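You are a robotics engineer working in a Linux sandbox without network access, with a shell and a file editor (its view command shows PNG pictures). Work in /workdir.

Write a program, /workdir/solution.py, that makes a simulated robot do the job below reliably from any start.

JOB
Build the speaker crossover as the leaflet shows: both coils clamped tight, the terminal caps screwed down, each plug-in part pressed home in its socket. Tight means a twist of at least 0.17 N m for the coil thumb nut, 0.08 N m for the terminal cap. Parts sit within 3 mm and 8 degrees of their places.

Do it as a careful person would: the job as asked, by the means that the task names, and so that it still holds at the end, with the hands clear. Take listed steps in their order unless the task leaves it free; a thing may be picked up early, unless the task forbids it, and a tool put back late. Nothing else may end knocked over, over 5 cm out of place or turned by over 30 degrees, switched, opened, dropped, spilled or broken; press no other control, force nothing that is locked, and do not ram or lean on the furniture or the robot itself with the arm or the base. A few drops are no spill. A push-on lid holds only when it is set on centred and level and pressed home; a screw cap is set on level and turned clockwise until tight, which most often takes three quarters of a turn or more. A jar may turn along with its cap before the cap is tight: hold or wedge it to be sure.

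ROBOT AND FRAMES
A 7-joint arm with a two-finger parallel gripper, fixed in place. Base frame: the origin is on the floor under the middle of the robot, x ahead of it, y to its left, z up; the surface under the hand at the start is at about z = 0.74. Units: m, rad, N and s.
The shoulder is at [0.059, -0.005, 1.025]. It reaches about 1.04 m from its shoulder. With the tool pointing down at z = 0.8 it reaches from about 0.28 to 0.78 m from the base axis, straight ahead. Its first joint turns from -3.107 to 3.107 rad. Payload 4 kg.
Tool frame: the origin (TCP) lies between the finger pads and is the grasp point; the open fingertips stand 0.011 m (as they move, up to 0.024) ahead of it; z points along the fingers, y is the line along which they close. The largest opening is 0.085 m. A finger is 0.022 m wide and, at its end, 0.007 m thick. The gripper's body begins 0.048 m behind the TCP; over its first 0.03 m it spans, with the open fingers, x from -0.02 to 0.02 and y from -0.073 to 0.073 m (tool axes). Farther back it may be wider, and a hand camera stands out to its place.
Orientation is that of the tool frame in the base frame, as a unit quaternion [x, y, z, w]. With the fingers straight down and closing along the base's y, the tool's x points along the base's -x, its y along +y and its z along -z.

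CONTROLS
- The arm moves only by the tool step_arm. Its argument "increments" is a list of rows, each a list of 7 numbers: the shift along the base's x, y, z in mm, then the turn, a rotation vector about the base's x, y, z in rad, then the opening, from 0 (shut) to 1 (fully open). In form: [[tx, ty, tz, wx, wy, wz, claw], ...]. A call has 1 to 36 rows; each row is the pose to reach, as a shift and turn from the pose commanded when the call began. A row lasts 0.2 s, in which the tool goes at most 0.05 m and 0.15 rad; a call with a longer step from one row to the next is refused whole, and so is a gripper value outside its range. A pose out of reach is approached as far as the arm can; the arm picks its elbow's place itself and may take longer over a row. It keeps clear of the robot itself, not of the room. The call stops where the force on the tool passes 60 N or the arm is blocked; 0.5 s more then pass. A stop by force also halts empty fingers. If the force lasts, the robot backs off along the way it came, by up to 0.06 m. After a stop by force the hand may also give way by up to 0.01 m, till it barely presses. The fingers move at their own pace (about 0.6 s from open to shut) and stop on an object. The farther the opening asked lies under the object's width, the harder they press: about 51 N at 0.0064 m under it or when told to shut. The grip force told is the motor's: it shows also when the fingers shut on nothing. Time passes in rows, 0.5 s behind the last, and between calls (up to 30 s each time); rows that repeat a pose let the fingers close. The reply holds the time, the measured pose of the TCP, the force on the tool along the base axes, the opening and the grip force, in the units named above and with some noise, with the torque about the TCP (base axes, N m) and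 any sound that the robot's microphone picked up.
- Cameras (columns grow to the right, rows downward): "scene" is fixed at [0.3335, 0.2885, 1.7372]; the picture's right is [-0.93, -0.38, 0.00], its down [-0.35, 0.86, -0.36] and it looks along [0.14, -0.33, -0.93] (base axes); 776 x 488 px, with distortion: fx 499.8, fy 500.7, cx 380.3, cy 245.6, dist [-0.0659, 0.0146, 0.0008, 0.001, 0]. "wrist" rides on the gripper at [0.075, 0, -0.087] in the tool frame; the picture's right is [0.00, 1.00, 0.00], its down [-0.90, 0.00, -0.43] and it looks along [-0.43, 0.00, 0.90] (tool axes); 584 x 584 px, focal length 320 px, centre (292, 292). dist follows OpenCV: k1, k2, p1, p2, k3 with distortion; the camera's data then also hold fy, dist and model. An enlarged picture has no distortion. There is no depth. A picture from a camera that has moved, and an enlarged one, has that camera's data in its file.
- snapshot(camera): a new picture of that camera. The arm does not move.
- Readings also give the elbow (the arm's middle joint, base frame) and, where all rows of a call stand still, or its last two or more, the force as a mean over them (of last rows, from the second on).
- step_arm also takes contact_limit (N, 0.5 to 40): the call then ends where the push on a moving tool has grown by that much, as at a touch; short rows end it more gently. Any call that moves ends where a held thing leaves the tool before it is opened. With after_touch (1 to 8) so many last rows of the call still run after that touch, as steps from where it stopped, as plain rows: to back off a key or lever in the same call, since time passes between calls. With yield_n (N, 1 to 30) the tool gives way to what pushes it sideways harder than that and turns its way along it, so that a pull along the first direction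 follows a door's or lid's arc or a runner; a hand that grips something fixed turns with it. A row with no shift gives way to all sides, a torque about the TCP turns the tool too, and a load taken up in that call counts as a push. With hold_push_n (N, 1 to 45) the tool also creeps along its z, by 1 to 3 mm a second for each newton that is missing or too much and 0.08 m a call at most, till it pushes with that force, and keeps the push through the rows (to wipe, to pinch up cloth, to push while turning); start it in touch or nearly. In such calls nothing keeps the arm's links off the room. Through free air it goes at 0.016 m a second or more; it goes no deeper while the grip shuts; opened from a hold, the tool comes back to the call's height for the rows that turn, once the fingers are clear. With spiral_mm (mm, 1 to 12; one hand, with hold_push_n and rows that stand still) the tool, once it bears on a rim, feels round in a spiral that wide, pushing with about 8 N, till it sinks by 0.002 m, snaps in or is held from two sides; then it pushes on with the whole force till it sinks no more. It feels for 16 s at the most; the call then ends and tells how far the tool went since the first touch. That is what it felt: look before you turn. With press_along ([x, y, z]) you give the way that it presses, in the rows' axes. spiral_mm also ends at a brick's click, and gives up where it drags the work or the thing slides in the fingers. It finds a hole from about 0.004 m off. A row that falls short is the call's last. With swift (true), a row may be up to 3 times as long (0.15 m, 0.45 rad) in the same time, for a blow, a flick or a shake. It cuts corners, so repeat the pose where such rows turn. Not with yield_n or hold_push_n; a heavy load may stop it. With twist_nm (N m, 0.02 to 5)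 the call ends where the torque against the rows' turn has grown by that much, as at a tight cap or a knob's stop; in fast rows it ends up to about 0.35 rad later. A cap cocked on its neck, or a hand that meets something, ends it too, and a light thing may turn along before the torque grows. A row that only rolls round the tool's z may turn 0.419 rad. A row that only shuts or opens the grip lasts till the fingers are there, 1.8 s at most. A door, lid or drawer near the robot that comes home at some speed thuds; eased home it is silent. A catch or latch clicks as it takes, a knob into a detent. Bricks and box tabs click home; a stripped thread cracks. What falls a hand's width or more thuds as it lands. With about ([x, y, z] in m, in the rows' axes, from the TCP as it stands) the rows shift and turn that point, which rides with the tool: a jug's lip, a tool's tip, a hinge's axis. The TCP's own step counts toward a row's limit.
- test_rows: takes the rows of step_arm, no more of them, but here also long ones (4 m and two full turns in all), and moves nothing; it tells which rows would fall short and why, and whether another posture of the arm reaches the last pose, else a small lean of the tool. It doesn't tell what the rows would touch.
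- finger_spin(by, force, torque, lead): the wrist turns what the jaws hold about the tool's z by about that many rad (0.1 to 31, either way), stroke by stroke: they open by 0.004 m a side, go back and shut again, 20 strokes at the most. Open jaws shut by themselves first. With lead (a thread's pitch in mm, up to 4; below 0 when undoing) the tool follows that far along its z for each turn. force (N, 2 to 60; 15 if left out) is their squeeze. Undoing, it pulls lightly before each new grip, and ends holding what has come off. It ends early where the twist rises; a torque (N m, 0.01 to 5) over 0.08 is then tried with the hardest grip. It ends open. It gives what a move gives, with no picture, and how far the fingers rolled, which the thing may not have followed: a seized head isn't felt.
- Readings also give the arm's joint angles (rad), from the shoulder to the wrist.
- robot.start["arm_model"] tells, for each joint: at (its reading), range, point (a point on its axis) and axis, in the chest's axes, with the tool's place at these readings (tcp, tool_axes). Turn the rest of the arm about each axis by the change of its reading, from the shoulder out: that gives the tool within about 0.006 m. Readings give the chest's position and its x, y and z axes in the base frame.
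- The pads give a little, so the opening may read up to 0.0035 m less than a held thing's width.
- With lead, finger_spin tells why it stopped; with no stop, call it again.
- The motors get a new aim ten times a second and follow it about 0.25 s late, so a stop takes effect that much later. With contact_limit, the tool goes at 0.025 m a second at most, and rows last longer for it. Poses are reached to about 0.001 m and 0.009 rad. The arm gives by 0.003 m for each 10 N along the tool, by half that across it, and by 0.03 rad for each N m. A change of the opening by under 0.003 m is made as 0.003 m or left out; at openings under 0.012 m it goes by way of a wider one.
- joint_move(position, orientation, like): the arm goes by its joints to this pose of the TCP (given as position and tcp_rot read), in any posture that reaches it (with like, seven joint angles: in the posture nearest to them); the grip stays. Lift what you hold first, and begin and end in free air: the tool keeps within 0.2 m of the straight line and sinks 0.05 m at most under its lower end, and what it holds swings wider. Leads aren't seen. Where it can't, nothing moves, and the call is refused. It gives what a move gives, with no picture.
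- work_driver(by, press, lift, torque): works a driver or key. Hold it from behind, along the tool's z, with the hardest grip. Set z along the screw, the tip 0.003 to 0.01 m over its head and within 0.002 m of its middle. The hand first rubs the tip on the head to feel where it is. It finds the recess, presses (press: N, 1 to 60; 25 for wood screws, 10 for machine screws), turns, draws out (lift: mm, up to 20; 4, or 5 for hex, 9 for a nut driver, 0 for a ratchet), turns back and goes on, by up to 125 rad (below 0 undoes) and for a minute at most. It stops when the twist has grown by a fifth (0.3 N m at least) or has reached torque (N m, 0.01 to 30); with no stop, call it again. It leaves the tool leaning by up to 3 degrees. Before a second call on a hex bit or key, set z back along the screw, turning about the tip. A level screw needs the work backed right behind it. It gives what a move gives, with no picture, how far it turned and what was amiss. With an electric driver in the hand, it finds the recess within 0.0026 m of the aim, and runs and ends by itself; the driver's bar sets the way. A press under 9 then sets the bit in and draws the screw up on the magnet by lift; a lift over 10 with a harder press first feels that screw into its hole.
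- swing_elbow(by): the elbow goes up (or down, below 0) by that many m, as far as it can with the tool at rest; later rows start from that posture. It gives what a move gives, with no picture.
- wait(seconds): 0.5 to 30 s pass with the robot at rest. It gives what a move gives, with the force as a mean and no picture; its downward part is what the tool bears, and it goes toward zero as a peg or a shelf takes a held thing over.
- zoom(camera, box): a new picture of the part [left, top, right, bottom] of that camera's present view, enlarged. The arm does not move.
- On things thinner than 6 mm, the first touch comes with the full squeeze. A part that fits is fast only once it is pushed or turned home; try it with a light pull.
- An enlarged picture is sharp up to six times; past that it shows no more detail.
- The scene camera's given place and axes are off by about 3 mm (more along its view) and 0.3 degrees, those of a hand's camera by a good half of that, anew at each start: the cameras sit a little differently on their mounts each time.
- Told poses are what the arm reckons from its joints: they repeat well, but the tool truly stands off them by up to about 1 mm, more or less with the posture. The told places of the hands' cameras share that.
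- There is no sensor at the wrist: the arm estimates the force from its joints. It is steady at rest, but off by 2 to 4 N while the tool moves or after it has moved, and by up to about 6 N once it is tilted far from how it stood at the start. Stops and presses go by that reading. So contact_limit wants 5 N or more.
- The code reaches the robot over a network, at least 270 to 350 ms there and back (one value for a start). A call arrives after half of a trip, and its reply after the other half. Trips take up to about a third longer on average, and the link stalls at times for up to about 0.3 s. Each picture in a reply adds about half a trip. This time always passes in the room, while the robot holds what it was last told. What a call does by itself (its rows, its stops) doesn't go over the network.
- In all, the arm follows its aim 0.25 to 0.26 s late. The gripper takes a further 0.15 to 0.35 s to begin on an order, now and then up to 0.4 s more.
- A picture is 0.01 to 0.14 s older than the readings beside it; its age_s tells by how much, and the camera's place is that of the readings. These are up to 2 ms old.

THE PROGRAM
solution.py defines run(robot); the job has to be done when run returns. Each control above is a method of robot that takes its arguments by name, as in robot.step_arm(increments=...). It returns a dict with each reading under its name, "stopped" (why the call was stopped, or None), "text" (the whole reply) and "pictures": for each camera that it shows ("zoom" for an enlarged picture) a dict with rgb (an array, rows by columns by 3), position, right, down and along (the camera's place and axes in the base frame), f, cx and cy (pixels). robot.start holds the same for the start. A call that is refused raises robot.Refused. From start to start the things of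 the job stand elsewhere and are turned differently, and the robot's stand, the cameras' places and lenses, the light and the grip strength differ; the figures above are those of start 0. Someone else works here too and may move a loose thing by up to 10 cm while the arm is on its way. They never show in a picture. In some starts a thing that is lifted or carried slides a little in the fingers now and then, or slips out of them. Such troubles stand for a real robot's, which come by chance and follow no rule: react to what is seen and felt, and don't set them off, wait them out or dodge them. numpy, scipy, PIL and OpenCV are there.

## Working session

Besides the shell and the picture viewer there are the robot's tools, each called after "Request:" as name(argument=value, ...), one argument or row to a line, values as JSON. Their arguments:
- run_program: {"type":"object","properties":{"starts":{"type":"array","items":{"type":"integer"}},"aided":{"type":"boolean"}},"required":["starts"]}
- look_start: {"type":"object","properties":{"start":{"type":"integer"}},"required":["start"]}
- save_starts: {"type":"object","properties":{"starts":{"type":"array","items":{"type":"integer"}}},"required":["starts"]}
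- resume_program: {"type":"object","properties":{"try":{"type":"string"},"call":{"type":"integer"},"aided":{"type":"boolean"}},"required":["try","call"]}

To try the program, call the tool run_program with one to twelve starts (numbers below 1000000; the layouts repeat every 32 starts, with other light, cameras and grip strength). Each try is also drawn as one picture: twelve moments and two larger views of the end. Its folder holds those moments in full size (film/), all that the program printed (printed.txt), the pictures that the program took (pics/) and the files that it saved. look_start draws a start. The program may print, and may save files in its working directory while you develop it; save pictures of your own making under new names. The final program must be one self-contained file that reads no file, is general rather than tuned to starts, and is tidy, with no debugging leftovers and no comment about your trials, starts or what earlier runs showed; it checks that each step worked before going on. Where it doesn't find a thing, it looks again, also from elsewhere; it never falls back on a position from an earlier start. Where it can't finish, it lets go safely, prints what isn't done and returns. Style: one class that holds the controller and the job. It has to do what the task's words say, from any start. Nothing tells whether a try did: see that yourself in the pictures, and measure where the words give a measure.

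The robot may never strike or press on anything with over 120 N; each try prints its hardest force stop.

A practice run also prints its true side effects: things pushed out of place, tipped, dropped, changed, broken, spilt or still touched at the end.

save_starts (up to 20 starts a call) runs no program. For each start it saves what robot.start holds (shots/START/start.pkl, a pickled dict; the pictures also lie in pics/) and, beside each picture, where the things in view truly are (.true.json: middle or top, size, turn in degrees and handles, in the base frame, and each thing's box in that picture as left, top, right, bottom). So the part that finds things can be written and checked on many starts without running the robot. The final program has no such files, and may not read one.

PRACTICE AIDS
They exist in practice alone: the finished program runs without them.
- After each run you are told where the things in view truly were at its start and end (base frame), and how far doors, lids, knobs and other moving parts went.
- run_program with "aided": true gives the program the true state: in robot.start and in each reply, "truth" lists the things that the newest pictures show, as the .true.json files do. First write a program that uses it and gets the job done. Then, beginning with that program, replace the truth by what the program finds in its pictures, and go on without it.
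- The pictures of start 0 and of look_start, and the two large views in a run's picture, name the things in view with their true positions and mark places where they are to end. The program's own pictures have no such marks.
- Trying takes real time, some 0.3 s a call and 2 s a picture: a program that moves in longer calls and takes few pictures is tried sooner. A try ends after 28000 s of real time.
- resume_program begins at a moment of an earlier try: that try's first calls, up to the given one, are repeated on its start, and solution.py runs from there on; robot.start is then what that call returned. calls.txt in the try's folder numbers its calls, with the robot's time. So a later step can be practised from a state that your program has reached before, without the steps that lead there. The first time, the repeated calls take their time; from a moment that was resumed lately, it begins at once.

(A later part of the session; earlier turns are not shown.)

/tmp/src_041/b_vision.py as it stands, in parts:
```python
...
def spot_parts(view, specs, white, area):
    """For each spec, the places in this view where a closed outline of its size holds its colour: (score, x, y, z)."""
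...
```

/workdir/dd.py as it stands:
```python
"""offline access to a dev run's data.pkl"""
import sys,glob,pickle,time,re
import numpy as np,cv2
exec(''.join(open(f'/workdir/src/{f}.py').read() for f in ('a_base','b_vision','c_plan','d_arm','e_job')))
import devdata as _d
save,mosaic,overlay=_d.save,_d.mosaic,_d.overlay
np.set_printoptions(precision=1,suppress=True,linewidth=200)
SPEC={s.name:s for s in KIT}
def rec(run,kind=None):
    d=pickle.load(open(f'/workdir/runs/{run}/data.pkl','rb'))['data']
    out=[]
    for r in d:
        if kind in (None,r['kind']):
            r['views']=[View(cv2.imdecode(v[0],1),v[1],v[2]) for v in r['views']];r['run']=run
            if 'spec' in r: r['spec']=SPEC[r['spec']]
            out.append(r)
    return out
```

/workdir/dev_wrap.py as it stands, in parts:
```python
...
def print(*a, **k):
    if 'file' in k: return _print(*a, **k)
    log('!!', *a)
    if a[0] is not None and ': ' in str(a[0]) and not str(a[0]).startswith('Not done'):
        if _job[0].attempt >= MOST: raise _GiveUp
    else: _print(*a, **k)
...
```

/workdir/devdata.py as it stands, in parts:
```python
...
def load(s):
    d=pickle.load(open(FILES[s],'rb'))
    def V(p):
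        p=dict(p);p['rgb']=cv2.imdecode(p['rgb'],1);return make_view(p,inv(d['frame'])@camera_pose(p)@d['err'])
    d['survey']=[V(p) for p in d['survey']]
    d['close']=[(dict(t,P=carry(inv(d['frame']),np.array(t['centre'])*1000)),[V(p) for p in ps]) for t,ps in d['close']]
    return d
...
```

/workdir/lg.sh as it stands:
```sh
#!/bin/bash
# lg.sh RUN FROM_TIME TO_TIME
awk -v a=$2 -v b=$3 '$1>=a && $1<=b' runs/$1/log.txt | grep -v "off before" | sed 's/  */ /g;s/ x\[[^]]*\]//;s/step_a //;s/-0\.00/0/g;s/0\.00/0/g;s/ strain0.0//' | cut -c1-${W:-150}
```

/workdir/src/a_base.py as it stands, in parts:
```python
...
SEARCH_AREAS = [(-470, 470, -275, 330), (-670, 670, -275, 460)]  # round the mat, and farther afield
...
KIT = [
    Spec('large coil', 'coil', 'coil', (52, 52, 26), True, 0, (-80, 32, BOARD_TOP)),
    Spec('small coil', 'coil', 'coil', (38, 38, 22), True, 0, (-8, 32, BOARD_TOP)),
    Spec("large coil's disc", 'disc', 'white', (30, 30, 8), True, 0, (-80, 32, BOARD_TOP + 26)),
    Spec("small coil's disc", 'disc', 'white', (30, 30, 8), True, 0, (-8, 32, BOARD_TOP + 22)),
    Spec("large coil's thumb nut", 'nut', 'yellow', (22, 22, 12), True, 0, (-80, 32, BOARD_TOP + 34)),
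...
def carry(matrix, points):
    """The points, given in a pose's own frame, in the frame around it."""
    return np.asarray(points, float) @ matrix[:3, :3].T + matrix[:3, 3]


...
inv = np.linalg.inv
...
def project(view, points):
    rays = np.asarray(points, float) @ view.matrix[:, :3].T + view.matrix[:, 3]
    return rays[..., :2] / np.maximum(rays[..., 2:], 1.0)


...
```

Request:
run_program(
  starts=[192,194,196,198,200,203,205,209],
  aided=true,
)

```text
start 192: the program ran to its end; ended at 2705 s after 1145 calls; force stops 0; side effects: none; picture: runs/043_start192/film.png
truly, at the start (base frame, m): large copper coil middle [0.635, 0.247, 0.762], turned 157.0 degrees; coil clamp disc middle [0.572, 0.323, 0.753], turned 9.0 degrees; small copper coil middle [0.701, 0.129, 0.757], turned 11.0 degrees; coil clamp disc middle [0.365, 0.123, 0.753], turned -20.0 degrees; coil thumb nut middle [0.422, 0.158, 0.755], turned 3.0 degrees; coil thumb nut middle [0.432, 0.276, 0.755], turned 4.0 degrees; terminal cap middle [0.395, -0.113, 0.758], turned -135.0 degrees; terminal cap middle [0.543, 0.217, 0.758], turned 73.0 degrees; bass capacitor middle [0.703, -0.096, 0.753], turned -16.0 degrees; midrange capacitor middle [0.66, -0.217, 0.749], turned 9.0 degrees; film capacitor middle [0.604, -0.188, 0.756], turned -99.0 degrees; cement resistor middle [0.389, -0.367, 0.745], turned -118.0 degrees; cement resistor middle [0.316, -0.161, 0.754], turned 3.0 degrees; speaker relay middle [0.338, -0.28, 0.758], turned -121.0 degrees; speaker fuse middle [0.483, -0.324, 0.754], turned 65.0 degrees; crossover board middle [0.555, -0.007, 0.777], turned -98.0 degrees
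truly, at the end (base frame, m): large copper coil middle [0.597, 0.067, 0.774], turned 138.0 degrees; coil clamp disc middle [0.587, -0.004, 0.787], turned -20.0 degrees; small copper coil middle [0.587, -0.004, 0.772], turned 8.0 degrees; coil clamp disc middle [0.597, 0.067, 0.791], turned -48.0 degrees; coil thumb nut middle [0.588, -0.004, 0.797], turned 19.0 degrees; coil thumb nut middle [0.598, 0.067, 0.801], turned -39.0 degrees; terminal cap middle [0.589, -0.065, 0.778], turned -114.0 degrees; terminal cap middle [0.583, -0.111, 0.778], turned 39.0 degrees; bass capacitor middle [0.528, 0.085, 0.786], turned 82.0 degrees; midrange capacitor middle [0.522, 0.042, 0.781], turned 82.0 degrees; film capacitor middle [0.515, -0.004, 0.778], turned -98.0 degrees; cement resistor middle [0.532, -0.053, 0.778], turned -98.0 degrees; cement resistor middle [0.495, -0.048, 0.778], turned -98.0 degrees; speaker relay middle [0.526, -0.097, 0.778], turned -98.0 degrees; speaker fuse middle [0.489, -0.092, 0.777], turned -98.0 degrees; crossover board middle [0.555, -0.008, 0.777], turned -98.0 degrees
The crossover is built.

start 194: the program ran to its end; ended at 3504 s after 1820 calls; force stops 0; side effects: none; picture: runs/043_start194/film.png
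truly, at the start (base frame, m): large copper coil middle [0.61, 0.277, 0.762], turned -6.0 degrees; coil clamp disc middle [0.743, 0.419, 0.753], turned -86.0 degrees; small copper coil middle [0.724, 0.364, 0.76], turned -148.0 degrees; coil clamp disc middle [0.368, 0.024, 0.753], turned 13.0 degrees; coil thumb nut middle [0.467, 0.226, 0.755], turned -128.0 degrees; coil thumb nut middle [0.45, 0.414, 0.755], turned 166.0 degrees; terminal cap middle [0.525, 0.366, 0.758], turned 29.0 degrees; terminal cap middle [0.45, -0.153, 0.758], turned 166.0 degrees; bass capacitor middle [0.609, -0.154, 0.761], turned 21.0 degrees; midrange capacitor middle [0.67, -0.113, 0.758], turned 38.0 degrees; film capacitor middle [0.612, -0.221, 0.756], turned -139.0 degrees; cement resistor middle [0.412, -0.031, 0.754], turned -81.0 degrees; cement resistor middle [0.382, 0.116, 0.754], turned 17.0 degrees; speaker relay middle [0.472, 0.13, 0.755], turned 16.0 degrees; speaker fuse middle [0.531, -0.144, 0.754], turned 18.0 degrees; grey job board middle [0.533, 0.1, 0.749], turned -97.0 degrees
truly, at the end (base frame, m): large copper coil middle [0.629, 0.169, 0.774], turned -5.0 degrees; coil clamp disc middle [0.621, 0.098, 0.787], turned -92.0 degrees; small copper coil middle [0.62, 0.097, 0.772], turned -152.0 degrees; coil clamp disc middle [0.629, 0.169, 0.791], turned 36.0 degrees; coil thumb nut middle [0.621, 0.097, 0.797], turned -165.0 degrees; coil thumb nut middle [0.63, 0.169, 0.801], turned 134.0 degrees; terminal cap middle [0.623, 0.037, 0.778], turned -4.0 degrees; terminal cap middle [0.617, -0.009, 0.778], turned -170.0 degrees; bass capacitor middle [1.163, 0.62, 0.752], turned 29.0 degrees; midrange capacitor middle [0.554, 0.142, 0.781], turned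 -97.0 degrees; film capacitor middle [0.548, 0.096, 0.779], turned 83.0 degrees; cement resistor middle [0.566, 0.048, 0.778], turned -97.0 degrees; cement resistor middle [0.529, 0.053, 0.778], turned 83.0 degrees; speaker relay middle [0.561, 0.004, 0.779], turned 83.0 degrees; speaker fuse middle [0.523, 0.009, 0.777], turned 83.0 degrees; crossover board middle [0.588, 0.093, 0.777], turned -97.0 degrees
gave up bass capacitor
The crossover is built.

start 196: the program ran to its end; ended at 3930 s after 2203 calls; force stops 0; side effects: none; picture: runs/043_start196/film.png
truly, at the start (base frame, m): large copper coil middle [0.526, 0.368, 0.762], turned -52.0 degrees; coil clamp disc middle [0.433, 0.409, 0.753], turned 104.0 degrees; small copper coil middle [0.614, 0.379, 0.76], turned -44.0 degrees; coil clamp disc middle [0.346, 0.324, 0.753], turned -96.0 degrees; coil thumb nut middle [0.374, 0.224, 0.755], turned -13.0 degrees; coil thumb nut middle [0.599, 0.522, 0.755], turned -84.0 degrees; terminal cap middle [0.511, -0.047, 0.758], turned 37.0 degrees; terminal cap middle [0.4, 0.442, 0.758], turned -173.0 degrees; bass capacitor middle [0.704, 0.167, 0.76], turned -25.0 degrees; midrange capacitor middle [0.723, 0.138, 0.749], turned 24.0 degrees; film capacitor middle [0.692, 0.021, 0.756], turned 128.0 degrees; cement resistor middle [0.404, -0.046, 0.754], turned 134.0 degrees; cement resistor middle [0.714, -0.114, 0.754], turned -65.0 degrees; speaker relay middle [0.52, -0.117, 0.755], turned 56.0 degrees; speaker fuse middle [0.409, 0.004, 0.754], turned -159.0 degrees; green signal lead middle [0.737, -0.251, 0.742]
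truly, at the end (base frame, m): large copper coil middle [0.596, 0.271, 0.774], turned -54.0 degrees; coil clamp disc middle [0.596, 0.271, 0.791], turned 76.0 degrees; small copper coil middle [0.608, 0.2, 0.772], turned -61.0 degrees; coil clamp disc middle [0.608, 0.2, 0.787], turned -111.0 degrees; coil thumb nut middle [0.608, 0.2, 0.797], turned -165.0 degrees; coil thumb nut middle [0.597, 0.271, 0.801], turned -93.0 degrees; terminal cap middle [0.628, 0.143, 0.778], turned 148.0 degrees; terminal cap middle [0.493, 0.325, 0.758], turned 175.0 degrees; bass capacitor middle [0.524, 0.268, 0.786], turned 99.0 degrees; midrange capacitor middle [0.532, 0.224, 0.781], turned 99.0 degrees; film capacitor middle [0.539, 0.179, 0.778], turned 99.0 degrees; cement resistor middle [0.57, 0.138, 0.778], turned -81.0 degrees; cement resistor middle [0.533, 0.131, 0.778], turned 99.0 degrees; speaker relay middle [0.577, 0.094, 0.779], turned 99.0 degrees; speaker fuse middle [0.54, 0.088, 0.777], turned 99.0 degrees; crossover board middle [0.578, 0.187, 0.777], turned -81.0 degrees
gave up black terminal cap
The crossover is built.

start 198: the program ran to its end; ended at 2549 s after 1083 calls; force stops 0; side effects: none; picture: runs/043_start198/film.png
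truly, at the start (base frame, m): large copper coil middle [0.478, 0.586, 0.762], turned 91.0 degrees; coil clamp disc middle [0.451, 0.656, 0.744], turned -118.0 degrees; small copper coil middle [0.526, 0.506, 0.76], turned -150.0 degrees; coil clamp disc middle [0.301, 0.58, 0.753], turned 170.0 degrees; coil thumb nut middle [0.343, 0.178, 0.755], turned -61.0 degrees; coil thumb nut middle [0.368, 0.593, 0.755], turned -119.0 degrees; terminal cap middle [0.336, 0.248, 0.758], turned -93.0 degrees; terminal cap middle [0.266, 0.478, 0.758], turned -114.0 degrees; bass capacitor middle [0.605, 0.057, 0.762], turned -141.0 degrees; midrange capacitor middle [0.64, 0.132, 0.758], turned 100.0 degrees; film capacitor middle [0.544, -0.017, 0.756], turned -170.0 degrees; cement resistor middle [0.385, -0.076, 0.754], turned 77.0 degrees; cement resistor middle [0.381, 0.14, 0.754], turned -78.0 degrees; speaker relay middle [0.284, 0.155, 0.754], turned -33.0 degrees; speaker fuse middle [0.53, -0.1, 0.745], turned -117.0 degrees; grey job board middle [0.436, 0.271, 0.749], turned -76.0 degrees
truly, at the end (base frame, m): large copper coil middle [0.501, 0.37, 0.774], turned 83.0 degrees; coil clamp disc middle [0.519, 0.3, 0.787], turned -150.0 degrees; small copper coil middle [0.52, 0.3, 0.772], turned 179.0 degrees; coil clamp disc middle [0.502, 0.37, 0.791], turned 140.0 degrees; coil thumb nut middle [0.519, 0.3, 0.797], turned -83.0 degrees; coil thumb nut middle [0.502, 0.37, 0.801], turned -148.0 degrees; terminal cap middle [0.544, 0.244, 0.778], turned -118.0 degrees; terminal cap middle [0.555, 0.199, 0.778], turned -164.0 degrees; bass capacitor middle [0.43, 0.36, 0.786], turned -76.0 degrees; midrange capacitor middle [0.441, 0.318, 0.781], turned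 104.0 degrees; film capacitor middle [0.452, 0.273, 0.778], turned -76.0 degrees; cement resistor middle [0.486, 0.234, 0.778], turned -76.0 degrees; cement resistor middle [0.449, 0.225, 0.778], turned -76.0 degrees; speaker relay middle [0.497, 0.191, 0.778], turned -76.0 degrees; speaker fuse middle [0.46, 0.182, 0.777], turned 104.0 degrees; crossover board middle [0.49, 0.284, 0.777], turned -76.0 degrees
The crossover is built.

start 200: the program ran to its end; ended at 2581 s after 1083 calls; force stops 0; side effects: none; picture: runs/043_start200/film.png
truly, at the start (base frame, m): large copper coil middle [0.677, 0.239, 0.762], turned -116.0 degrees; coil clamp disc middle [0.522, 0.333, 0.753], turned -117.0 degrees; small copper coil middle [0.741, 0.304, 0.756], turned 77.0 degrees; coil clamp disc middle [0.665, 0.375, 0.753], turned 166.0 degrees; coil thumb nut middle [0.403, 0.196, 0.755], turned -123.0 degrees; coil thumb nut middle [0.512, 0.276, 0.755], turned -136.0 degrees; terminal cap middle [0.423, 0.084, 0.758], turned -8.0 degrees; terminal cap middle [0.358, 0.161, 0.749], turned -99.0 degrees; bass capacitor middle [0.64, -0.261, 0.761], turned 32.0 degrees; midrange capacitor middle [0.664, -0.184, 0.758], turned 4.0 degrees; film capacitor middle [0.683, -0.251, 0.756], turned -69.0 degrees; cement resistor middle [0.438, -0.046, 0.754], turned 51.0 degrees; cement resistor middle [0.385, -0.036, 0.754], turned 55.0 degrees; speaker relay middle [0.394, 0.015, 0.755], turned 38.0 degrees; speaker fuse middle [0.469, -0.092, 0.754], turned 135.0 degrees
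truly, at the end (base frame, m): large copper coil middle [0.633, 0.125, 0.774], turned -133.0 degrees; coil clamp disc middle [0.629, 0.053, 0.787], turned -140.0 degrees; small copper coil middle [0.629, 0.053, 0.772], turned 63.0 degrees; coil clamp disc middle [0.634, 0.125, 0.791], turned 159.0 degrees; coil thumb nut middle [0.634, 0.125, 0.801], turned -142.0 degrees; coil thumb nut middle [0.63, 0.053, 0.797], turned -175.0 degrees; terminal cap middle [0.636, -0.007, 0.778], turned -46.0 degrees; terminal cap middle [0.633, -0.053, 0.778], turned -136.0 degrees; bass capacitor middle [0.563, 0.138, 0.786], turned 87.0 degrees; midrange capacitor middle [0.56, 0.094, 0.781], turned 87.0 degrees; film capacitor middle [0.557, 0.048, 0.778], turned -93.0 degrees; cement resistor middle [0.578, 0.0, 0.778], turned 87.0 degrees; cement resistor middle [0.541, 0.003, 0.778], turned 87.0 degrees; speaker relay middle [0.576, -0.044, 0.778], turned -93.0 degrees; speaker fuse middle [0.538, -0.042, 0.777], turned 87.0 degrees; crossover board middle [0.597, 0.047, 0.777], turned -93.0 degrees
The crossover is built.

start 203: the program ran to its end; ended at 5268 s after 2736 calls; force stops 0; side effects: none; picture: runs/043_start203/film.png
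truly, at the start (base frame, m): large copper coil middle [0.6, 0.45, 0.76], turned 39.0 degrees; coil clamp disc middle [0.284, 0.15, 0.749], turned 145.0 degrees; small copper coil middle [0.462, 0.436, 0.76], turned -108.0 degrees; coil clamp disc middle [0.517, 0.511, 0.752], turned -142.0 degrees; coil thumb nut middle [0.413, 0.498, 0.75], turned 120.0 degrees; coil thumb nut middle [0.362, 0.242, 0.755], turned -110.0 degrees; terminal cap middle [0.244, 0.336, 0.749], turned -81.0 degrees; terminal cap middle [0.291, 0.246, 0.758], turned -123.0 degrees; bass capacitor middle [0.71, 0.096, 0.752], turned -178.0 degrees; midrange capacitor middle [0.659, 0.01, 0.758], turned 44.0 degrees; film capacitor middle [0.685, -0.132, 0.756], turned -164.0 degrees; cement resistor middle [0.398, 0.197, 0.754], turned -167.0 degrees; cement resistor middle [0.45, -0.04, 0.754], turned -105.0 degrees; speaker relay middle [0.536, -0.231, 0.746], turned 174.0 degrees; speaker fuse middle [0.639, -0.213, 0.745], turned -81.0 degrees; crossover board middle [0.524, 0.154, 0.777], turned -80.0 degrees
truly, at the end (base frame, m): large copper coil middle [0.542, 0.239, 0.774], turned 7.0 degrees; coil clamp disc middle [0.542, 0.239, 0.791], turned 93.0 degrees; small copper coil middle [0.554, 0.168, 0.772], turned -100.0 degrees; coil clamp disc middle [0.554, 0.168, 0.787], turned -178.0 degrees; coil thumb nut middle [0.554, 0.168, 0.797], turned 36.0 degrees; coil thumb nut middle [0.542, 0.239, 0.801], turned -142.0 degrees; terminal cap middle [0.574, 0.11, 0.778], turned 131.0 degrees; terminal cap middle [0.582, 0.065, 0.778], turned -154.0 degrees; bass capacitor middle [0.71, 0.096, 0.752], turned -178.0 degrees; midrange capacitor middle [0.659, 0.01, 0.758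], turned 45.0 degrees; film capacitor middle [0.503, 0.061, 0.777], turned 108.0 degrees; cement resistor middle [0.516, 0.105, 0.778], turned -80.0 degrees; cement resistor middle [0.479, 0.098, 0.778], turned -80.0 degrees; speaker relay middle [0.524, 0.061, 0.778], turned -80.0 degrees; speaker fuse middle [0.486, 0.055, 0.777], turned -80.0 degrees; crossover board middle [0.524, 0.154, 0.777], turned -80.0 degrees
gave up film capacitor
gave up midrange capacitor
gave up bass capacitor
gave up film capacitor
gave up midrange capacitor
gave up film capacitor
gave up bass capacitor
gave up film capacitor
gave up midrange capacitor
gave up film capacitor
gave up bass capacitor
gave up film capacitor
gave up midrange capacitor
gave up film capacitor
gave up bass capacitor
gave up film capacitor
gave up midrange capacitor
gave up film capacitor
Not done: bass capacitor

start 205: the program ran to its end; ended at 2249 s after 895 calls; force stops 0; side effects: none; picture: runs/043_start205/film.png
truly, at the start (base frame, m): large copper coil middle [0.591, 0.372, 0.762], turned -93.0 degrees; coil clamp disc middle [0.541, 0.517, 0.751], turned -17.0 degrees; small copper coil middle [0.48, 0.337, 0.76], turned -27.0 degrees; coil clamp disc middle [0.324, 0.338, 0.753], turned -44.0 degrees; coil thumb nut middle [0.339, 0.218, 0.755], turned 156.0 degrees; coil thumb nut middle [0.361, 0.062, 0.755], turned -36.0 degrees; terminal cap middle [0.408, 0.512, 0.749], turned -177.0 degrees; terminal cap middle [0.301, 0.282, 0.758], turned 37.0 degrees; bass capacitor middle [0.637, -0.088, 0.762], turned -47.0 degrees; midrange capacitor middle [0.622, -0.019, 0.758], turned 34.0 degrees; film capacitor middle [0.68, -0.034, 0.755], turned 60.0 degrees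; cement resistor middle [0.404, 0.033, 0.754], turned 9.0 degrees; cement resistor middle [0.363, -0.156, 0.754], turned 37.0 degrees; speaker relay middle [0.374, -0.032, 0.755], turned 161.0 degrees; speaker fuse middle [0.45, -0.053, 0.754], turned 117.0 degrees; crossover board middle [0.527, 0.156, 0.777], turned -81.0 degrees
truly, at the end (base frame, m): large copper coil middle [0.547, 0.24, 0.774], turned -116.0 degrees; coil clamp disc middle [0.547, 0.24, 0.791], turned -57.0 degrees; small copper coil middle [0.559, 0.169, 0.772], turned -51.0 degrees; coil clamp disc middle [0.558, 0.169, 0.787], turned -73.0 degrees; coil thumb nut middle [0.558, 0.17, 0.797], turned 111.0 degrees; coil thumb nut middle [0.547, 0.241, 0.801], turned -49.0 degrees; terminal cap middle [0.578, 0.112, 0.778], turned 145.0 degrees; terminal cap middle [0.585, 0.066, 0.778], turned 9.0 degrees; bass capacitor middle [0.475, 0.237, 0.786], turned 99.0 degrees; midrange capacitor middle [0.482, 0.194, 0.781], turned -81.0 degrees; film capacitor middle [0.489, 0.149, 0.778], turned -81.0 degrees; cement resistor middle [0.52, 0.107, 0.778], turned -81.0 degrees; cement resistor middle [0.482, 0.101, 0.778], turned -81.0 degrees; speaker relay middle [0.527, 0.063, 0.779], turned -81.0 degrees; speaker fuse middle [0.489, 0.057, 0.777], turned -81.0 degrees; crossover board middle [0.528, 0.157, 0.777], turned -81.0 degrees
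The crossover is built.

start 209: the program ran to its end; ended at 2370 s after 1007 calls; force stops 0; side effects: none; picture: runs/043_start209/film.png
truly, at the start (base frame, m): large copper coil middle [0.584, 0.485, 0.762], turned -151.0 degrees; coil clamp disc middle [0.576, 0.571, 0.748], turned 14.0 degrees; small copper coil middle [0.715, 0.124, 0.756], turned 150.0 degrees; coil clamp disc middle [0.432, 0.342, 0.753], turned -174.0 degrees; coil thumb nut middle [0.407, 0.494, 0.755], turned -165.0 degrees; coil thumb nut middle [0.523, 0.361, 0.755], turned -165.0 degrees; terminal cap middle [0.469, 0.545, 0.758], turned -120.0 degrees; terminal cap middle [0.385, -0.066, 0.758], turned -95.0 degrees; bass capacitor middle [0.712, 0.296, 0.76], turned 27.0 degrees; midrange capacitor middle [0.717, 0.037, 0.749], turned 106.0 degrees; film capacitor middle [0.673, 0.024, 0.756], turned -71.0 degrees; cement resistor middle [0.465, 0.119, 0.754], turned 121.0 degrees; cement resistor middle [0.344, 0.13, 0.745], turned -34.0 degrees; speaker relay middle [0.481, -0.049, 0.755], turned 169.0 degrees; speaker fuse middle [0.485, -0.127, 0.754], turned -50.0 degrees; grey job board middle [0.533, 0.208, 0.749], turned -92.0 degrees
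truly, at the end (base frame, m): large copper coil middle [0.624, 0.286, 0.774], turned -165.0 degrees; coil clamp disc middle [0.624, 0.286, 0.791], turned 0.0 degrees; small copper coil middle [0.621, 0.214, 0.772], turned 158.0 degrees; coil clamp disc middle [0.621, 0.214, 0.787], turned 177.0 degrees; coil thumb nut middle [0.624, 0.286, 0.801], turned 153.0 degrees; coil thumb nut middle [0.622, 0.214, 0.797], turned -178.0 degrees; terminal cap middle [0.63, 0.154, 0.778], turned -158.0 degrees; terminal cap middle [0.629, 0.108, 0.778], turned -30.0 degrees; bass capacitor middle [0.552, 0.296, 0.786], turned 88.0 degrees; midrange capacitor middle [0.551, 0.252, 0.781], turned 88.0 degrees; film capacitor middle [0.549, 0.206, 0.779], turned 88.0 degrees; cement resistor middle [0.572, 0.16, 0.778], turned 88.0 degrees; cement resistor middle [0.534, 0.161, 0.778], turned 88.0 degrees; speaker relay middle [0.571, 0.116, 0.779], turned 88.0 degrees; speaker fuse middle [0.533, 0.117, 0.777], turned 88.0 degrees; crossover board middle [0.589, 0.207, 0.777], turned -92.0 degrees
The crossover is built.
```

```bash
cd /workdir; for r in runs/043_*; do echo $r; grep '!!\|PLACE real' $r/log.txt | grep -v 'built\|on purpose' | cut -c1-110 | head -24; done
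```

```text
runs/043_start192
 117.7 !! DROP large coil [-116.7 34.5 106.9] z[0.00 0.00 1.00] x[0.84 0.54 -0.00]
 336.9 !! DROP small coil [-8.0 32.3 101.5] z[0.00 -0.00 1.00] x[-0.87 0.50 0.00]
 350.8   PLACE real 1 True [0.49 0.44]
 728.0 !! small coil's thumb nut: the fingers missed it
 811.8 !! DROP small coil's thumb nut [-112.2 -48.1 96.2] z[0.00 0.00 1.00] x[0.31 -0.95 0.00]
 938.0 !! small coil's thumb nut: it slipped out of the fingers
1465.4 !! black terminal cap: it does not go on
2099.6 !! DROP fuse [90.9 -65.9 116.6] z[0.19 0.01 0.98] x[0.97 0.17 -0.19]
2378.0 !! film capacitor: out of reach
2404.3   PLACE real 12 True [0.79 0.69] [0.65 0.66] [0.54 0.51] [0.43 0.39]
runs/043_start194
 205.0 !! DROP small coil [-7.7 32.0 84.3] z[-0.00 0.00 1.00] x[0.00 -1.00 0.00]
 218.7   PLACE real 1 True [0.46 0.45]
 394.9 !! DROP large coil's thumb nut [-79.5 32.7 96.3] z[-0.00 -0.01 1.00] x[0.50 0.87 0.01]
 409.6   PLACE real 4 True [0.46 0.30] [0.50 0.47] [0.57 0.51] [0.61 0.50] [0.64 0.53]
1682.0 !! DROP midrange capacitor [-14.7 -66.9 111.2] z[0.37 0.10 0.92] x[-0.93 0.00 0.37]
1778.8 !! midrange capacitor: the fingers missed it
1860.8 !! midrange capacitor: the fingers met something
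1899.6 !! midrange capacitor: the fingers met something
1932.1 !! midrange capacitor: the fingers met something
1968.5 !! midrange capacitor: the fingers met something
2002.5 !! midrange capacitor: the fingers met something
2045.4 !! midrange capacitor: the fingers missed it
2260.4 !! DROP bass capacitor [-88.4 -40.4 101.9] z[0.00 0.00 1.00] x[1.00 -0.00 -0.00]
2275.7   PLACE real 14 False [0.00 0.00] [0.00 0.00] [0.00 0.00] [0.00 0.00]
2275.7 !! bass capacitor: it is not in its place
2415.7 !! bass capacitor: it was not found
2557.7 !! bass capacitor: it was not found
2701.8 !! bass capacitor: it was not found
2848.2 !! bass capacitor: it was not found
3007.6 !! bass capacitor: it was not found
3149.3 !! bass capacitor: it was not found
3291.7 !! bass capacitor: it was not found
3435.6 !! bass capacitor: it was not found
runs/043_start196
 324.8 !! DROP large coil's thumb nut [-74.2 -81.4 96.7] z[-0.00 0.00 1.00] x[-1.00 -0.01 -0.00]
 978.0 !! DROP red terminal cap [118.2 -16.7 98.6] z[-0.00 0.00 1.00] x[-0.73 0.68 -0.00]
1261.5 !! DROP black terminal cap [-90.7 -45.9 99.5] z[0.00 -0.00 1.00] x[-1.00 0.03 0.00]
1430.8 !! black terminal cap: it was not found
1584.7 !! black terminal cap: it was not found
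1741.7 !! black terminal cap: it was not found
1895.1 !! black terminal cap: it was not found
2067.1 !! black terminal cap: it was not found
2223.9 !! black terminal cap: it was not found
2381.7 !! black terminal cap: it was not found
2540.6 !! black terminal cap: it was not found
2692.6 !! black terminal cap: it was not found
2852.4 !! DROP grey resistor [48.9 -58.6 118.6] z[0.11 0.00 0.99] x[-0.99 0.09 0.11]
2867.7   PLACE real 9 False [0.08 0.05] [0.04 0.03] [0.04 0.03] [0.03 0.02]
2867.7 !! grey resistor: it is not in its place
3758.1 !! bass capacitor: it does not go on
runs/043_start198
 117.5 !! large coil: the fingers missed it
 262.5 !! DROP small coil [-7.1 32.0 101.7] z[0.00 0.00 1.00] x[0.86 -0.50 0.00]
 278.2   PLACE real 1 True [0.49 0.43]
 457.0 !! DROP large coil's thumb nut [-79.6 32.4 83.7] z[-0.00 -0.00 1.00] x[0.50 -0.87 0.00]
 471.0   PLACE real 4 True [0.49 0.39] [0.55 0.48] [0.61 0.50] [0.64 0.53] [0.65 0.57]
1299.2 !! DROP white resistor [43.6 -42.4 115.8] z[-0.31 -0.10 0.95] x[0.94 -0.20 0.28]
1801.8 !! DROP fuse [20.8 -42.9 120.5] z[0.17 -0.32 0.93] x[0.98 0.10 -0.14]
1974.8 !! fuse: it was not found
runs/043_start200
 413.3 !! large coil's thumb nut: the fingers missed it
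 970.7 !! DROP red terminal cap [12.5 -66.4 98.2] z[-0.00 0.00 1.00] x[-1.00 -0.10 -0.00]
1423.2 !! DROP white resistor [47.9 -14.8 92.1] z[-0.00 -0.01 1.00] x[-1.00 0.00 -0.00]
1440.2   PLACE real 8 False [0.00 0.00] [0.00 0.00] [0.00 0.00] [0.00 0.00]
1440.2 !! white resistor: it is not in its place
1688.0 !! DROP grey resistor [41.1 -63.8 113.9] z[0.06 0.11 0.99] x[-1.00 0.03 0.06]
1866.7 !! DROP relay [86.8 -53.9 117.8] z[0.37 0.06 0.93] x[0.87 0.34 -0.36]
1947.8 !! relay: the fingers met something
runs/043_start203
 208.1 !! DROP small coil [-48.8 25.6 102.3] z[0.00 0.00 1.00] x[-0.56 0.83 0.00]
 304.1 !! small coil: stopped in row 4: the held thing left the tool; the commanded pose is now the measured o
 395.8 !! small coil: it slipped out of the fingers
 528.2 !! small coil: it slipped out of the fingers
 712.5 !! DROP large coil's disc [-122.1 30.8 97.4] z[-0.00 0.00 1.00] x[0.99 0.11 0.00]
1737.6 !! DROP black terminal cap [67.9 11.7 99.3] z[-0.00 -0.00 1.00] x[-0.57 0.82 0.00]
2388.9 !! DROP film capacitor [36.8 -23.2 116.8] z[-0.19 -0.07 0.98] x[0.97 -0.13 0.18]
2460.5 !! film capacitor: the fingers cannot get at it
2475.7 !! film capacitor: the fingers cannot get at it
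2489.8 !! film capacitor: the fingers cannot get at it
2506.0 !! film capacitor: the fingers cannot get at it
2521.4 !! film capacitor: the fingers cannot get at it
2535.6 !! film capacitor: the fingers cannot get at it
2552.4 !! film capacitor: the fingers cannot get at it
2567.8 !! film capacitor: the fingers cannot get at it
2582.2 !! film capacitor: the fingers cannot get at it
2592.3 !! midrange capacitor: the fingers cannot get at it
2605.2 !! midrange capacitor: the fingers cannot get at it
2617.2 !! midrange capacitor: the fingers cannot get at it
2627.5 !! midrange capacitor: the fingers cannot get at it
2637.8 !! midrange capacitor: the fingers cannot get at it
2649.8 !! midrange capacitor: the fingers cannot get at it
2659.9 !! midrange capacitor: the fingers cannot get at it
2669.9 !! midrange capacitor: the fingers cannot get at it
runs/043_start205
 184.2 !! DROP small coil [-7.8 32.0 83.7] z[0.00 -0.00 1.00] x[0.50 -0.87 -0.00]
 198.0   PLACE real 1 True [0.51 0.40]
 322.0 !! DROP small coil's disc [-7.7 32.2 96.5] z[0.00 0.00 1.00] x[-0.50 0.87 -0.00]
 336.1   PLACE real 3 True [0.66 0.65]
 921.8 !! DROP red terminal cap [-62.2 -5.9 99.3] z[0.01 -0.00 1.00] x[-0.98 -0.20 0.01]
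1827.1 !! DROP film capacitor [11.5 -54.3 114.3] z[0.19 0.13 0.97] x[-0.98 0.11 0.17]
runs/043_start209
 363.8 !! small coil's disc: the fingers missed it
 446.4 !! DROP small coil's disc [-7.6 32.8 77.9] z[-0.00 0.00 1.00] x[0.50 0.87 0.00]
 459.3   PLACE real 3 True [0.58 0.66]
 940.2 !! DROP red terminal cap [50.9 41.9 79.3] z[-0.00 0.00 1.00] x[0.86 0.50 0.00]
 954.7   PLACE real 6 True [0.38 0.30] [0.38 0.31] [0.39 0.34] [0.41 0.37] [0.44 0.41] [0.46 0.37]
1102.8 !! DROP black terminal cap [123.5 8.5 98.1] z[0.00 0.00 1.00] x[-0.54 -0.84 0.00]
1404.6 !! DROP white resistor [64.8 -55.5 115.3] z[0.42 -0.23 0.88] x[-0.37 0.84 0.40]
2091.8 !! midrange capacitor: it does not go on
```

```bash
cd /workdir && cat devdata.py | head -60; cat > /tmp/v196.py <<'EOF'
import sys; sys.path.insert(0,'/workdir')
from dd import *
run='043_start196'
D=pickle.load(open(f'runs/{run}/data.pkl','rb'))
P=carry(inv(D['frame']),(493,325,758)); print(P)
print(carry(inv(pickle.load(open(f'runs/043_start194/data.pkl','rb'))['frame']),(1163,620,752)))
S=rec(run,'survey'); print([(s['n'],len(s['views'])) for s in S])
ims=[]
for s in S[3:6]:
    for v in s['views']:
        p=project(v,P)
        if np.abs(p-292).max()<260:
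            im=cv2.getRectSubPix(v.rgb,(100,100),tuple(map(float,p))); ims.append(cv2.resize(im,(300,300),interpolation=cv2.INTER_CUBIC))
            f=spot_parts(v,[KIT[7]],s['white'],SEARCH_AREAS[0])[0]
            print(s['n'],p,[np.round(x,2) for x in f if np.hypot(x[1]-P[0],x[2]-P[1])<25])
while len(ims)%4: ims.append(ims[0]*0)
cv2.imwrite('/tmp/v196.png',np.vstack([np.hstack(ims[i:i+4]) for i in range(0,min(len(ims),12),4)])[...,::-1])
EOF
python3 /tmp/v196.py; ./lg.sh 043_start203 2385 2480 | grep -v short | cut -c1-200;  ./lg.sh 043_start194 1680 2200 | grep -v short | cut -c1-170
```

```text
import sys,glob,pickle,time,re
import numpy as np,cv2
def lib(*files):
    g={}
    exec(compile(''.join(open(f'/workdir/src/{f}.py').read() for f in files),'lib','exec'),g)
    return g
globals().update({k:v for k,v in lib(*[f for f in ('a_base','b_vision','c_plan') if glob.glob(f'/workdir/src/{f}.py')]).items() if not k.startswith('__')})
np.set_printoptions(precision=1,suppress=True,linewidth=200)
FILES={int(re.search(r'start(\d+)',f).group(1)):f for f in sorted(glob.glob('/workdir/runs/01[56]*/data.pkl'))}
def load(s):
    d=pickle.load(open(FILES[s],'rb'))
    def V(p):
        p=dict(p);p['rgb']=cv2.imdecode(p['rgb'],1);return make_view(p,inv(d['frame'])@camera_pose(p)@d['err'])
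    d['survey']=[V(p) for p in d['survey']]
    d['close']=[(dict(t,P=carry(inv(d['frame']),np.array(t['centre'])*1000)),[V(p) for p in ps]) for t,ps in d['close']]
    return d
def save(ims,cols,f='/workdir/pics/a.png'):
    ims=list(ims);ims+=[0*ims[0]]*(-len(ims)%cols)
    cv2.imwrite(f,np.clip(np.vstack([np.hstack(ims[i:i+cols]) for i in range(0,len(ims),cols)]),0,255).astype('u1')[...,::-1])
def mosaic(views,xs,ys,z):
    x,y=np.meshgrid(xs,ys);best=np.full(x.shape,1e9);out=np.zeros((*x.shape,3),'f4')
    for v in views:
        im=top_view(v,xs,ys,z);d=np.hypot(x-v.eye[0],y-v.eye[1])+1e9*(cv2.erode(im.sum(2),np.ones((3,3)))==0)
        m=d<best;out[m]=im[m];best[m]=d[m]
    return out
def white_of(d):
    return np.median(tones(mosaic(d['survey'],np.arange(-340,-130,4.),np.arange(-215,100,4.),9)).reshape(-1,3),0)
def spec_of(t,v,W):
    n=t['name'];P=t['P'].copy();P[2]=t['foot_top_z'][1]*1000-742
    g=np.linspace(-3,3,5);c=np.median(tones(sample(v.rgb,project(v,P+np.dstack([*np.meshgrid(g,g),np.zeros((5,5))])))).reshape(-1,3),0)-W
    k={'large copper coil':0,'small copper coil':1,'coil clamp disc':2,'coil thumb nut':4,'terminal cap':6 if c[0]>.3 else 7,'cement resistor':8 if c[2]>.1 else 9,'speaker relay':10,'speaker fuse':11,'film capacitor':12,'midrange capacitor':13,'bass capacitor':14}[n]
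    return KIT[k]
def overlay(v,spec,T,size=174,txt=''):
    m=outline(spec);eye=carry(inv(T),v.eye);r=m.points-eye;a=np.cross(m.tangents,r);a/=np.linalg.norm(a,axis=1,keepdims=True)
    side=np.clip(m.sides+(a*m.normals).sum(1),-1,1);q=project(v,carry(T,m.points+a*(side*m.radii)[:,None]))
    c=project(v,T[:3,3]);sc=np.linalg.norm(v.matrix[0,:3]-v.matrix[2,:3]*(v.matrix[0,:3]@v.matrix[2,:3]))/np.linalg.norm(eye);z=size/((max(spec.size)*1.2+18)*sc)
    M=np.array([[z,0,size/2-z*c[0]],[0,z,size/2-z*c[1]]]);im=cv2.warpAffine(v.rgb,M,(size,size)).copy()
    for p,s,n,rr,pin in zip(q@M[:,:2].T+M[:,2],side,m.normals,r,m.pins):
        if abs(s)>=1 or n@rr<0: cv2.circle(im,tuple((p*8).astype(int)),6 if size<300 else 10,(0,255,255) if pin else (255,0,255) if abs(s)>=1 else (255,255,0),-1,cv2.LINE_AA,3)
    cv2.putText(im,txt,(2,11),0,.38,(255,255,255),1,cv2.LINE_AA);return im
def errors(t,spec,T):
    c=carry(T,(0,0,-4 if spec.pitch else 0));tilt=np.degrees(np.arccos(T[2,2]))
    if spec.kind in('disc','nut') and tilt>90: tilt=180-tilt
    return c-t['P'],tilt-t['tilt']
[-149.6  -59.1   18. ]
[-593.9  505.8   12. ]
[(48, 12), (217, 12), (423, 12), (576, 12), (648, 24), (685, 12), (757, 24), (794, 12), (866, 24), (903, 12), (975, 24), (1012, 12), (1106, 24), (1143, 12), (1215, 24), (1252, 12), (1324, 24), (1361, 12), (1433, 24), (1470, 12), (1542, 24), (1667, 12)]
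576 [183.7 103.1] []
576 [221.5 483. ] []
648 [440.5 307.1] []
648 [132.7 334.4] []
685 [529.9 243.7] []
685 [167.  223.3] []
685 [137.  527.3] []
2388.9 !! DROP film capacitor [36.8 -23.2 116.8] z[-0.19 -0.07 0.98]
2393.2 !! film capacitor: dropped on purpose
2393.2 #984 free_hand 
2394.8 #985 survey 
2444.9 found 12[88 -36] 13[168 112] 14[93 173] missing []
2460.5 seen [88.2 -35.8 33.6] z[0 0 1.00] film capa [0.63 0.62] err[-0.6 -0.1 -7.4] tilt180
2460.5 !! film capacitor: the fingers cannot get at it
2460.5 #1030 free_hand 
2475.7 seen [88.2 -35.5 33.2] z[0 -0.01 1.00] film capa [0.54 0.65] err[-0.6 0.2 -7.8] tilt180
2475.7 !! film capacitor: the fingers cannot get at it
2475.7 #1040 free_hand 
1682.0 !! DROP midrange capacitor [-14.7 -66.9 111.2] z[0.37 0.10 0.92]
1686.4 !! midrange capacitor: dropped on purpose
1686.4 #611 free_hand 
1688.0 #612 survey 
1734.3 found 13[15 -57] 14[240 55] missing []
1748.2 seen [14.1 -57.5 29.8] z[1.00 -0.02 0] midrange [0.34 0.38] flat err[-0.6 0.2 -0.2] tilt90
1748.2 grip [3.6 -43.4 48.0] z[0.25 -0.43 -0.87] lean30 open6 direct=False
1773.4 #660 10 [3.2 -43.1 47.6] F[4 -0 -0] w44.4 g1 
1777.3 #662 [4.1 -42.3 49.1] F[3 -1 1] w34.0 g54 
1778.8 !! midrange capacitor: the fingers missed it
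1778.8 #663 free_hand 
1781.0 #664 survey 
1825.6 found 13[16 -59] 14[240 55] missing []
1840.2 seen [16.4 -59.1 29.8] z[0.99 -0.10 0] midrange [0.36 0.42] flat err[-0.4 0.6 -0.2] tilt90
1840.2 grip [12.2 -54.8 46.0] z[0 0 -1.00] lean0 open6 direct=False
1860.8 #712 10 [12.2 -54.0 76.0] F[0 1 0] w39.6 g0 row 4: TOUCH 
1860.8 !! midrange capacitor: the fingers met something
1860.8 #712 free_hand 
1872.7 seen [16.5 -59.0 29.8] z[1.00 -0.09 0] midrange [0.46 0.40] flat err[-0.4 0.7 -0.2] tilt90
1872.7 grip [12.2 -54.7 45.9] z[0 0 -1.00] lean0 open6 direct=False
1899.6 #726 10 [11.9 -54.1 76.2] F[1 1 1] w40.4 g0 row 4: TOUCH 
1899.6 !! midrange capacitor: the fingers met something
1899.6 #726 free_hand 
1911.3 seen [16.3 -59.2 29.8] z[0.99 -0.10 0] midrange [0.37 0.44] flat err[-0.6 0.5 -0.2] tilt90
1911.3 grip [12.0 -54.9 46.0] z[0 0 -1.00] lean0 open6 direct=False
1932.1 #739 10 [11.2 -54.4 76.1] F[1 1 -0] w40.4 g0 row 4: TOUCH 
1932.1 !! midrange capacitor: the fingers met something
1932.1 #739 free_hand 
1944.0 seen [16.3 -59.1 29.8] z[1.00 -0.10 0] midrange [0.34 0.51] flat err[-0.5 0.6 -0.2] tilt90
1944.0 grip [12.1 -54.8 46.0] z[0 0 -1.00] lean0 open6 direct=False
1968.5 #752 10 [11.5 -53.8 76.2] F[1 2 1] w40.8 g0 row 4: TOUCH 
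1968.5 !! midrange capacitor: the fingers met something
1968.5 #752 free_hand 
1980.7 seen [16.3 -59.1 29.8] z[0.99 -0.10 0] midrange [0.47 0.40] flat err[-0.5 0.6 -0.2] tilt90
1980.7 grip [12.1 -54.8 46.0] z[0 0 -1.00] lean0 open6 direct=False
2002.5 #765 10 [12.4 -53.9 76.3] F[1 0 1] w40.0 g0 row 4: TOUCH 
2002.5 !! midrange capacitor: the fingers met something
2002.5 #765 free_hand 
2015.0 seen [16.5 -59.0 29.8] z[0.99 -0.10 0] midrange [0.37 0.42] flat err[-0.3 0.7 -0.2] tilt90
2015.0 grip [9.7 -75.5 47.9] z[0.09 0.49 -0.87] lean30 open6 direct=False
2040.0 #778 10 [10.1 -75.7 47.6] F[2 1 -1] w44.0 g0 
2043.9 #780 [9.7 -75.5 49.0] F[0 -0 1] w31.2 g34 
2045.4 !! midrange capacitor: the fingers missed it
2045.4 #781 free_hand 
2047.8 #782 survey 
2096.3 found 13[13 -61] 14[240 55] missing []
2109.8 seen [13.1 -60.9 29.8] z[0.96 -0.29 0] midrange [0.43 0.48] flat err[0.4 0.1 -0.2] tilt90
2109.8 grip [9.7 -78.4 48.6] z[0.09 0.49 -0.87] lean30 open6 direct=False
2132.7 #830 10 [9.7 -77.9 48.2] F[1 0 -0] w37.6 g0 
2136.0 #832 [9.5 -78.0 48.7] F[1 1 0] w30.0 g52 
2138.1 #833 set_down 
2147.7 #836 6 [-183.5 -104.2 45.0] F[1 -0 -1] w30.0 g52 row 14: TOUCH 
2158.2 seen [-180.6 -100.7 17.8] z[0.33 -0.94 0] midrange [0.44 0.47] flat err[0.1 -0.2 -0.2] tilt90
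2158.2 grip [-174.0 -117.3 32.7] z[-0.31 0.81 -0.50] lean60 open14 direct=True strain0.1
2166.2 #847 10 [-173.8 -117.1 32.7] F[1 -1 -1] w32.4 g0 
2169.3 #849 [-173.9 -117.2 32.9] F[1 -1 -1] w17.6 g53 
2171.3 #850 mount midrange capacitor
2176.8 held F[0 0 -1] d [0.2 0.1 0.1] rot [1.1 -0.1 8.5] err[0.4 -0.5 0.3] tilt0/1
2176.8 cross 4
2176.8 socket [0.1 0.2 -0.2]
2184.9 pins 8.3:8
2193.6 pins 6.2:8
```

View /tmp/v196.png

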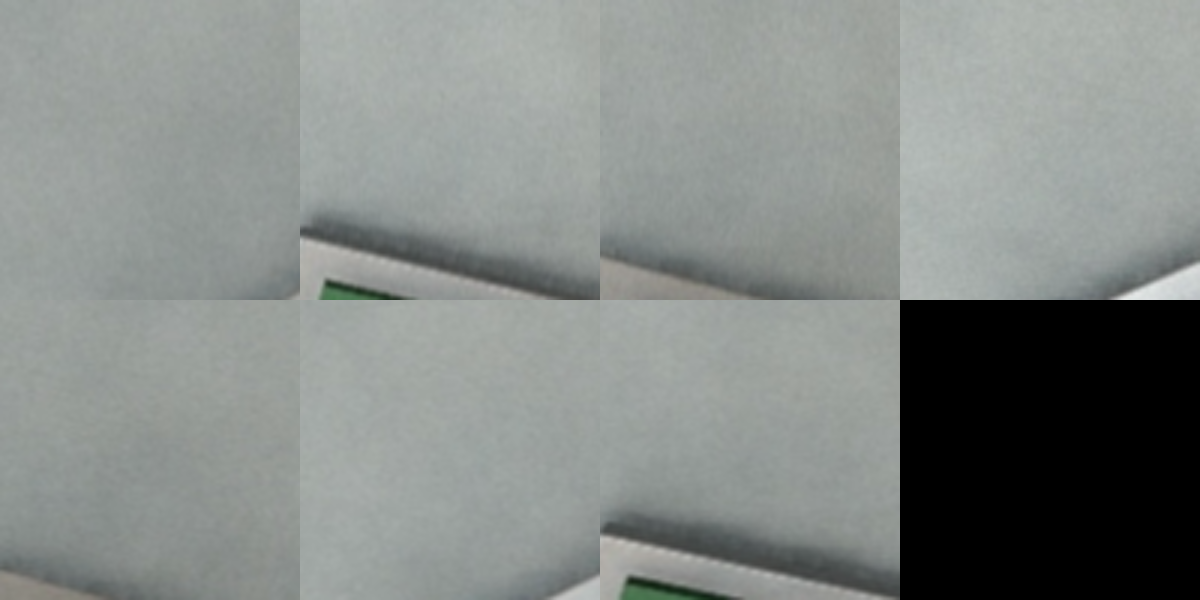

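```bash
cd /workdir && cat > /tmp/v196.py <<'EOF'
import sys; sys.path.insert(0,'/workdir')
from dd import *
run='043_start196'
P=np.array([-88,-40,39.])
S=rec(run,'survey')
ims=[]
for s in S[3:6]:
    for v in s['views']:
        p=project(v,P)
        if np.abs(p-292).max()<260:
            im=cv2.getRectSubPix(v.rgb,(100,100),tuple(map(float,p))); ims.append(cv2.resize(im,(300,300),interpolation=cv2.INTER_CUBIC))
            f=spot_parts(v,[KIT[7]],s['white'],SEARCH_AREAS[0])[0]
            print(s['n'],p,[np.round(x,2).tolist() for x in f if np.hypot(x[1]-P[0],x[2]-P[1])<25])
ims=ims[:4]
L=[r for r in rec('043_start203','loose') if r['spec'].name.startswith('film')]
for r in L[1:3]:
    for v in r['views']: ims.append(overlay(v,r['spec'],r['T'],300))
cv2.imwrite('/tmp/v196.png',np.vstack([np.hstack(ims[i:i+4]) for i in range(0,min(len(ims),12),4)])[...,::-1])
EOF
python3 /tmp/v196.py
```

```text
576 [291.4 211.1] [[0.95, -91.24, -41.12, 31.0]]
648 [450.4 432.2] [[0.89, -89.37, -39.04, 31.0]]
648 [222.5 441.1] [[0.64, -86.85, -43.89, 31.0]]
685 [541.4 371.3] [[1.0, -87.78, -37.36, 31.0]]
685 [264.9 330.7] [[0.88, -87.45, -42.89, 31.0]]
```

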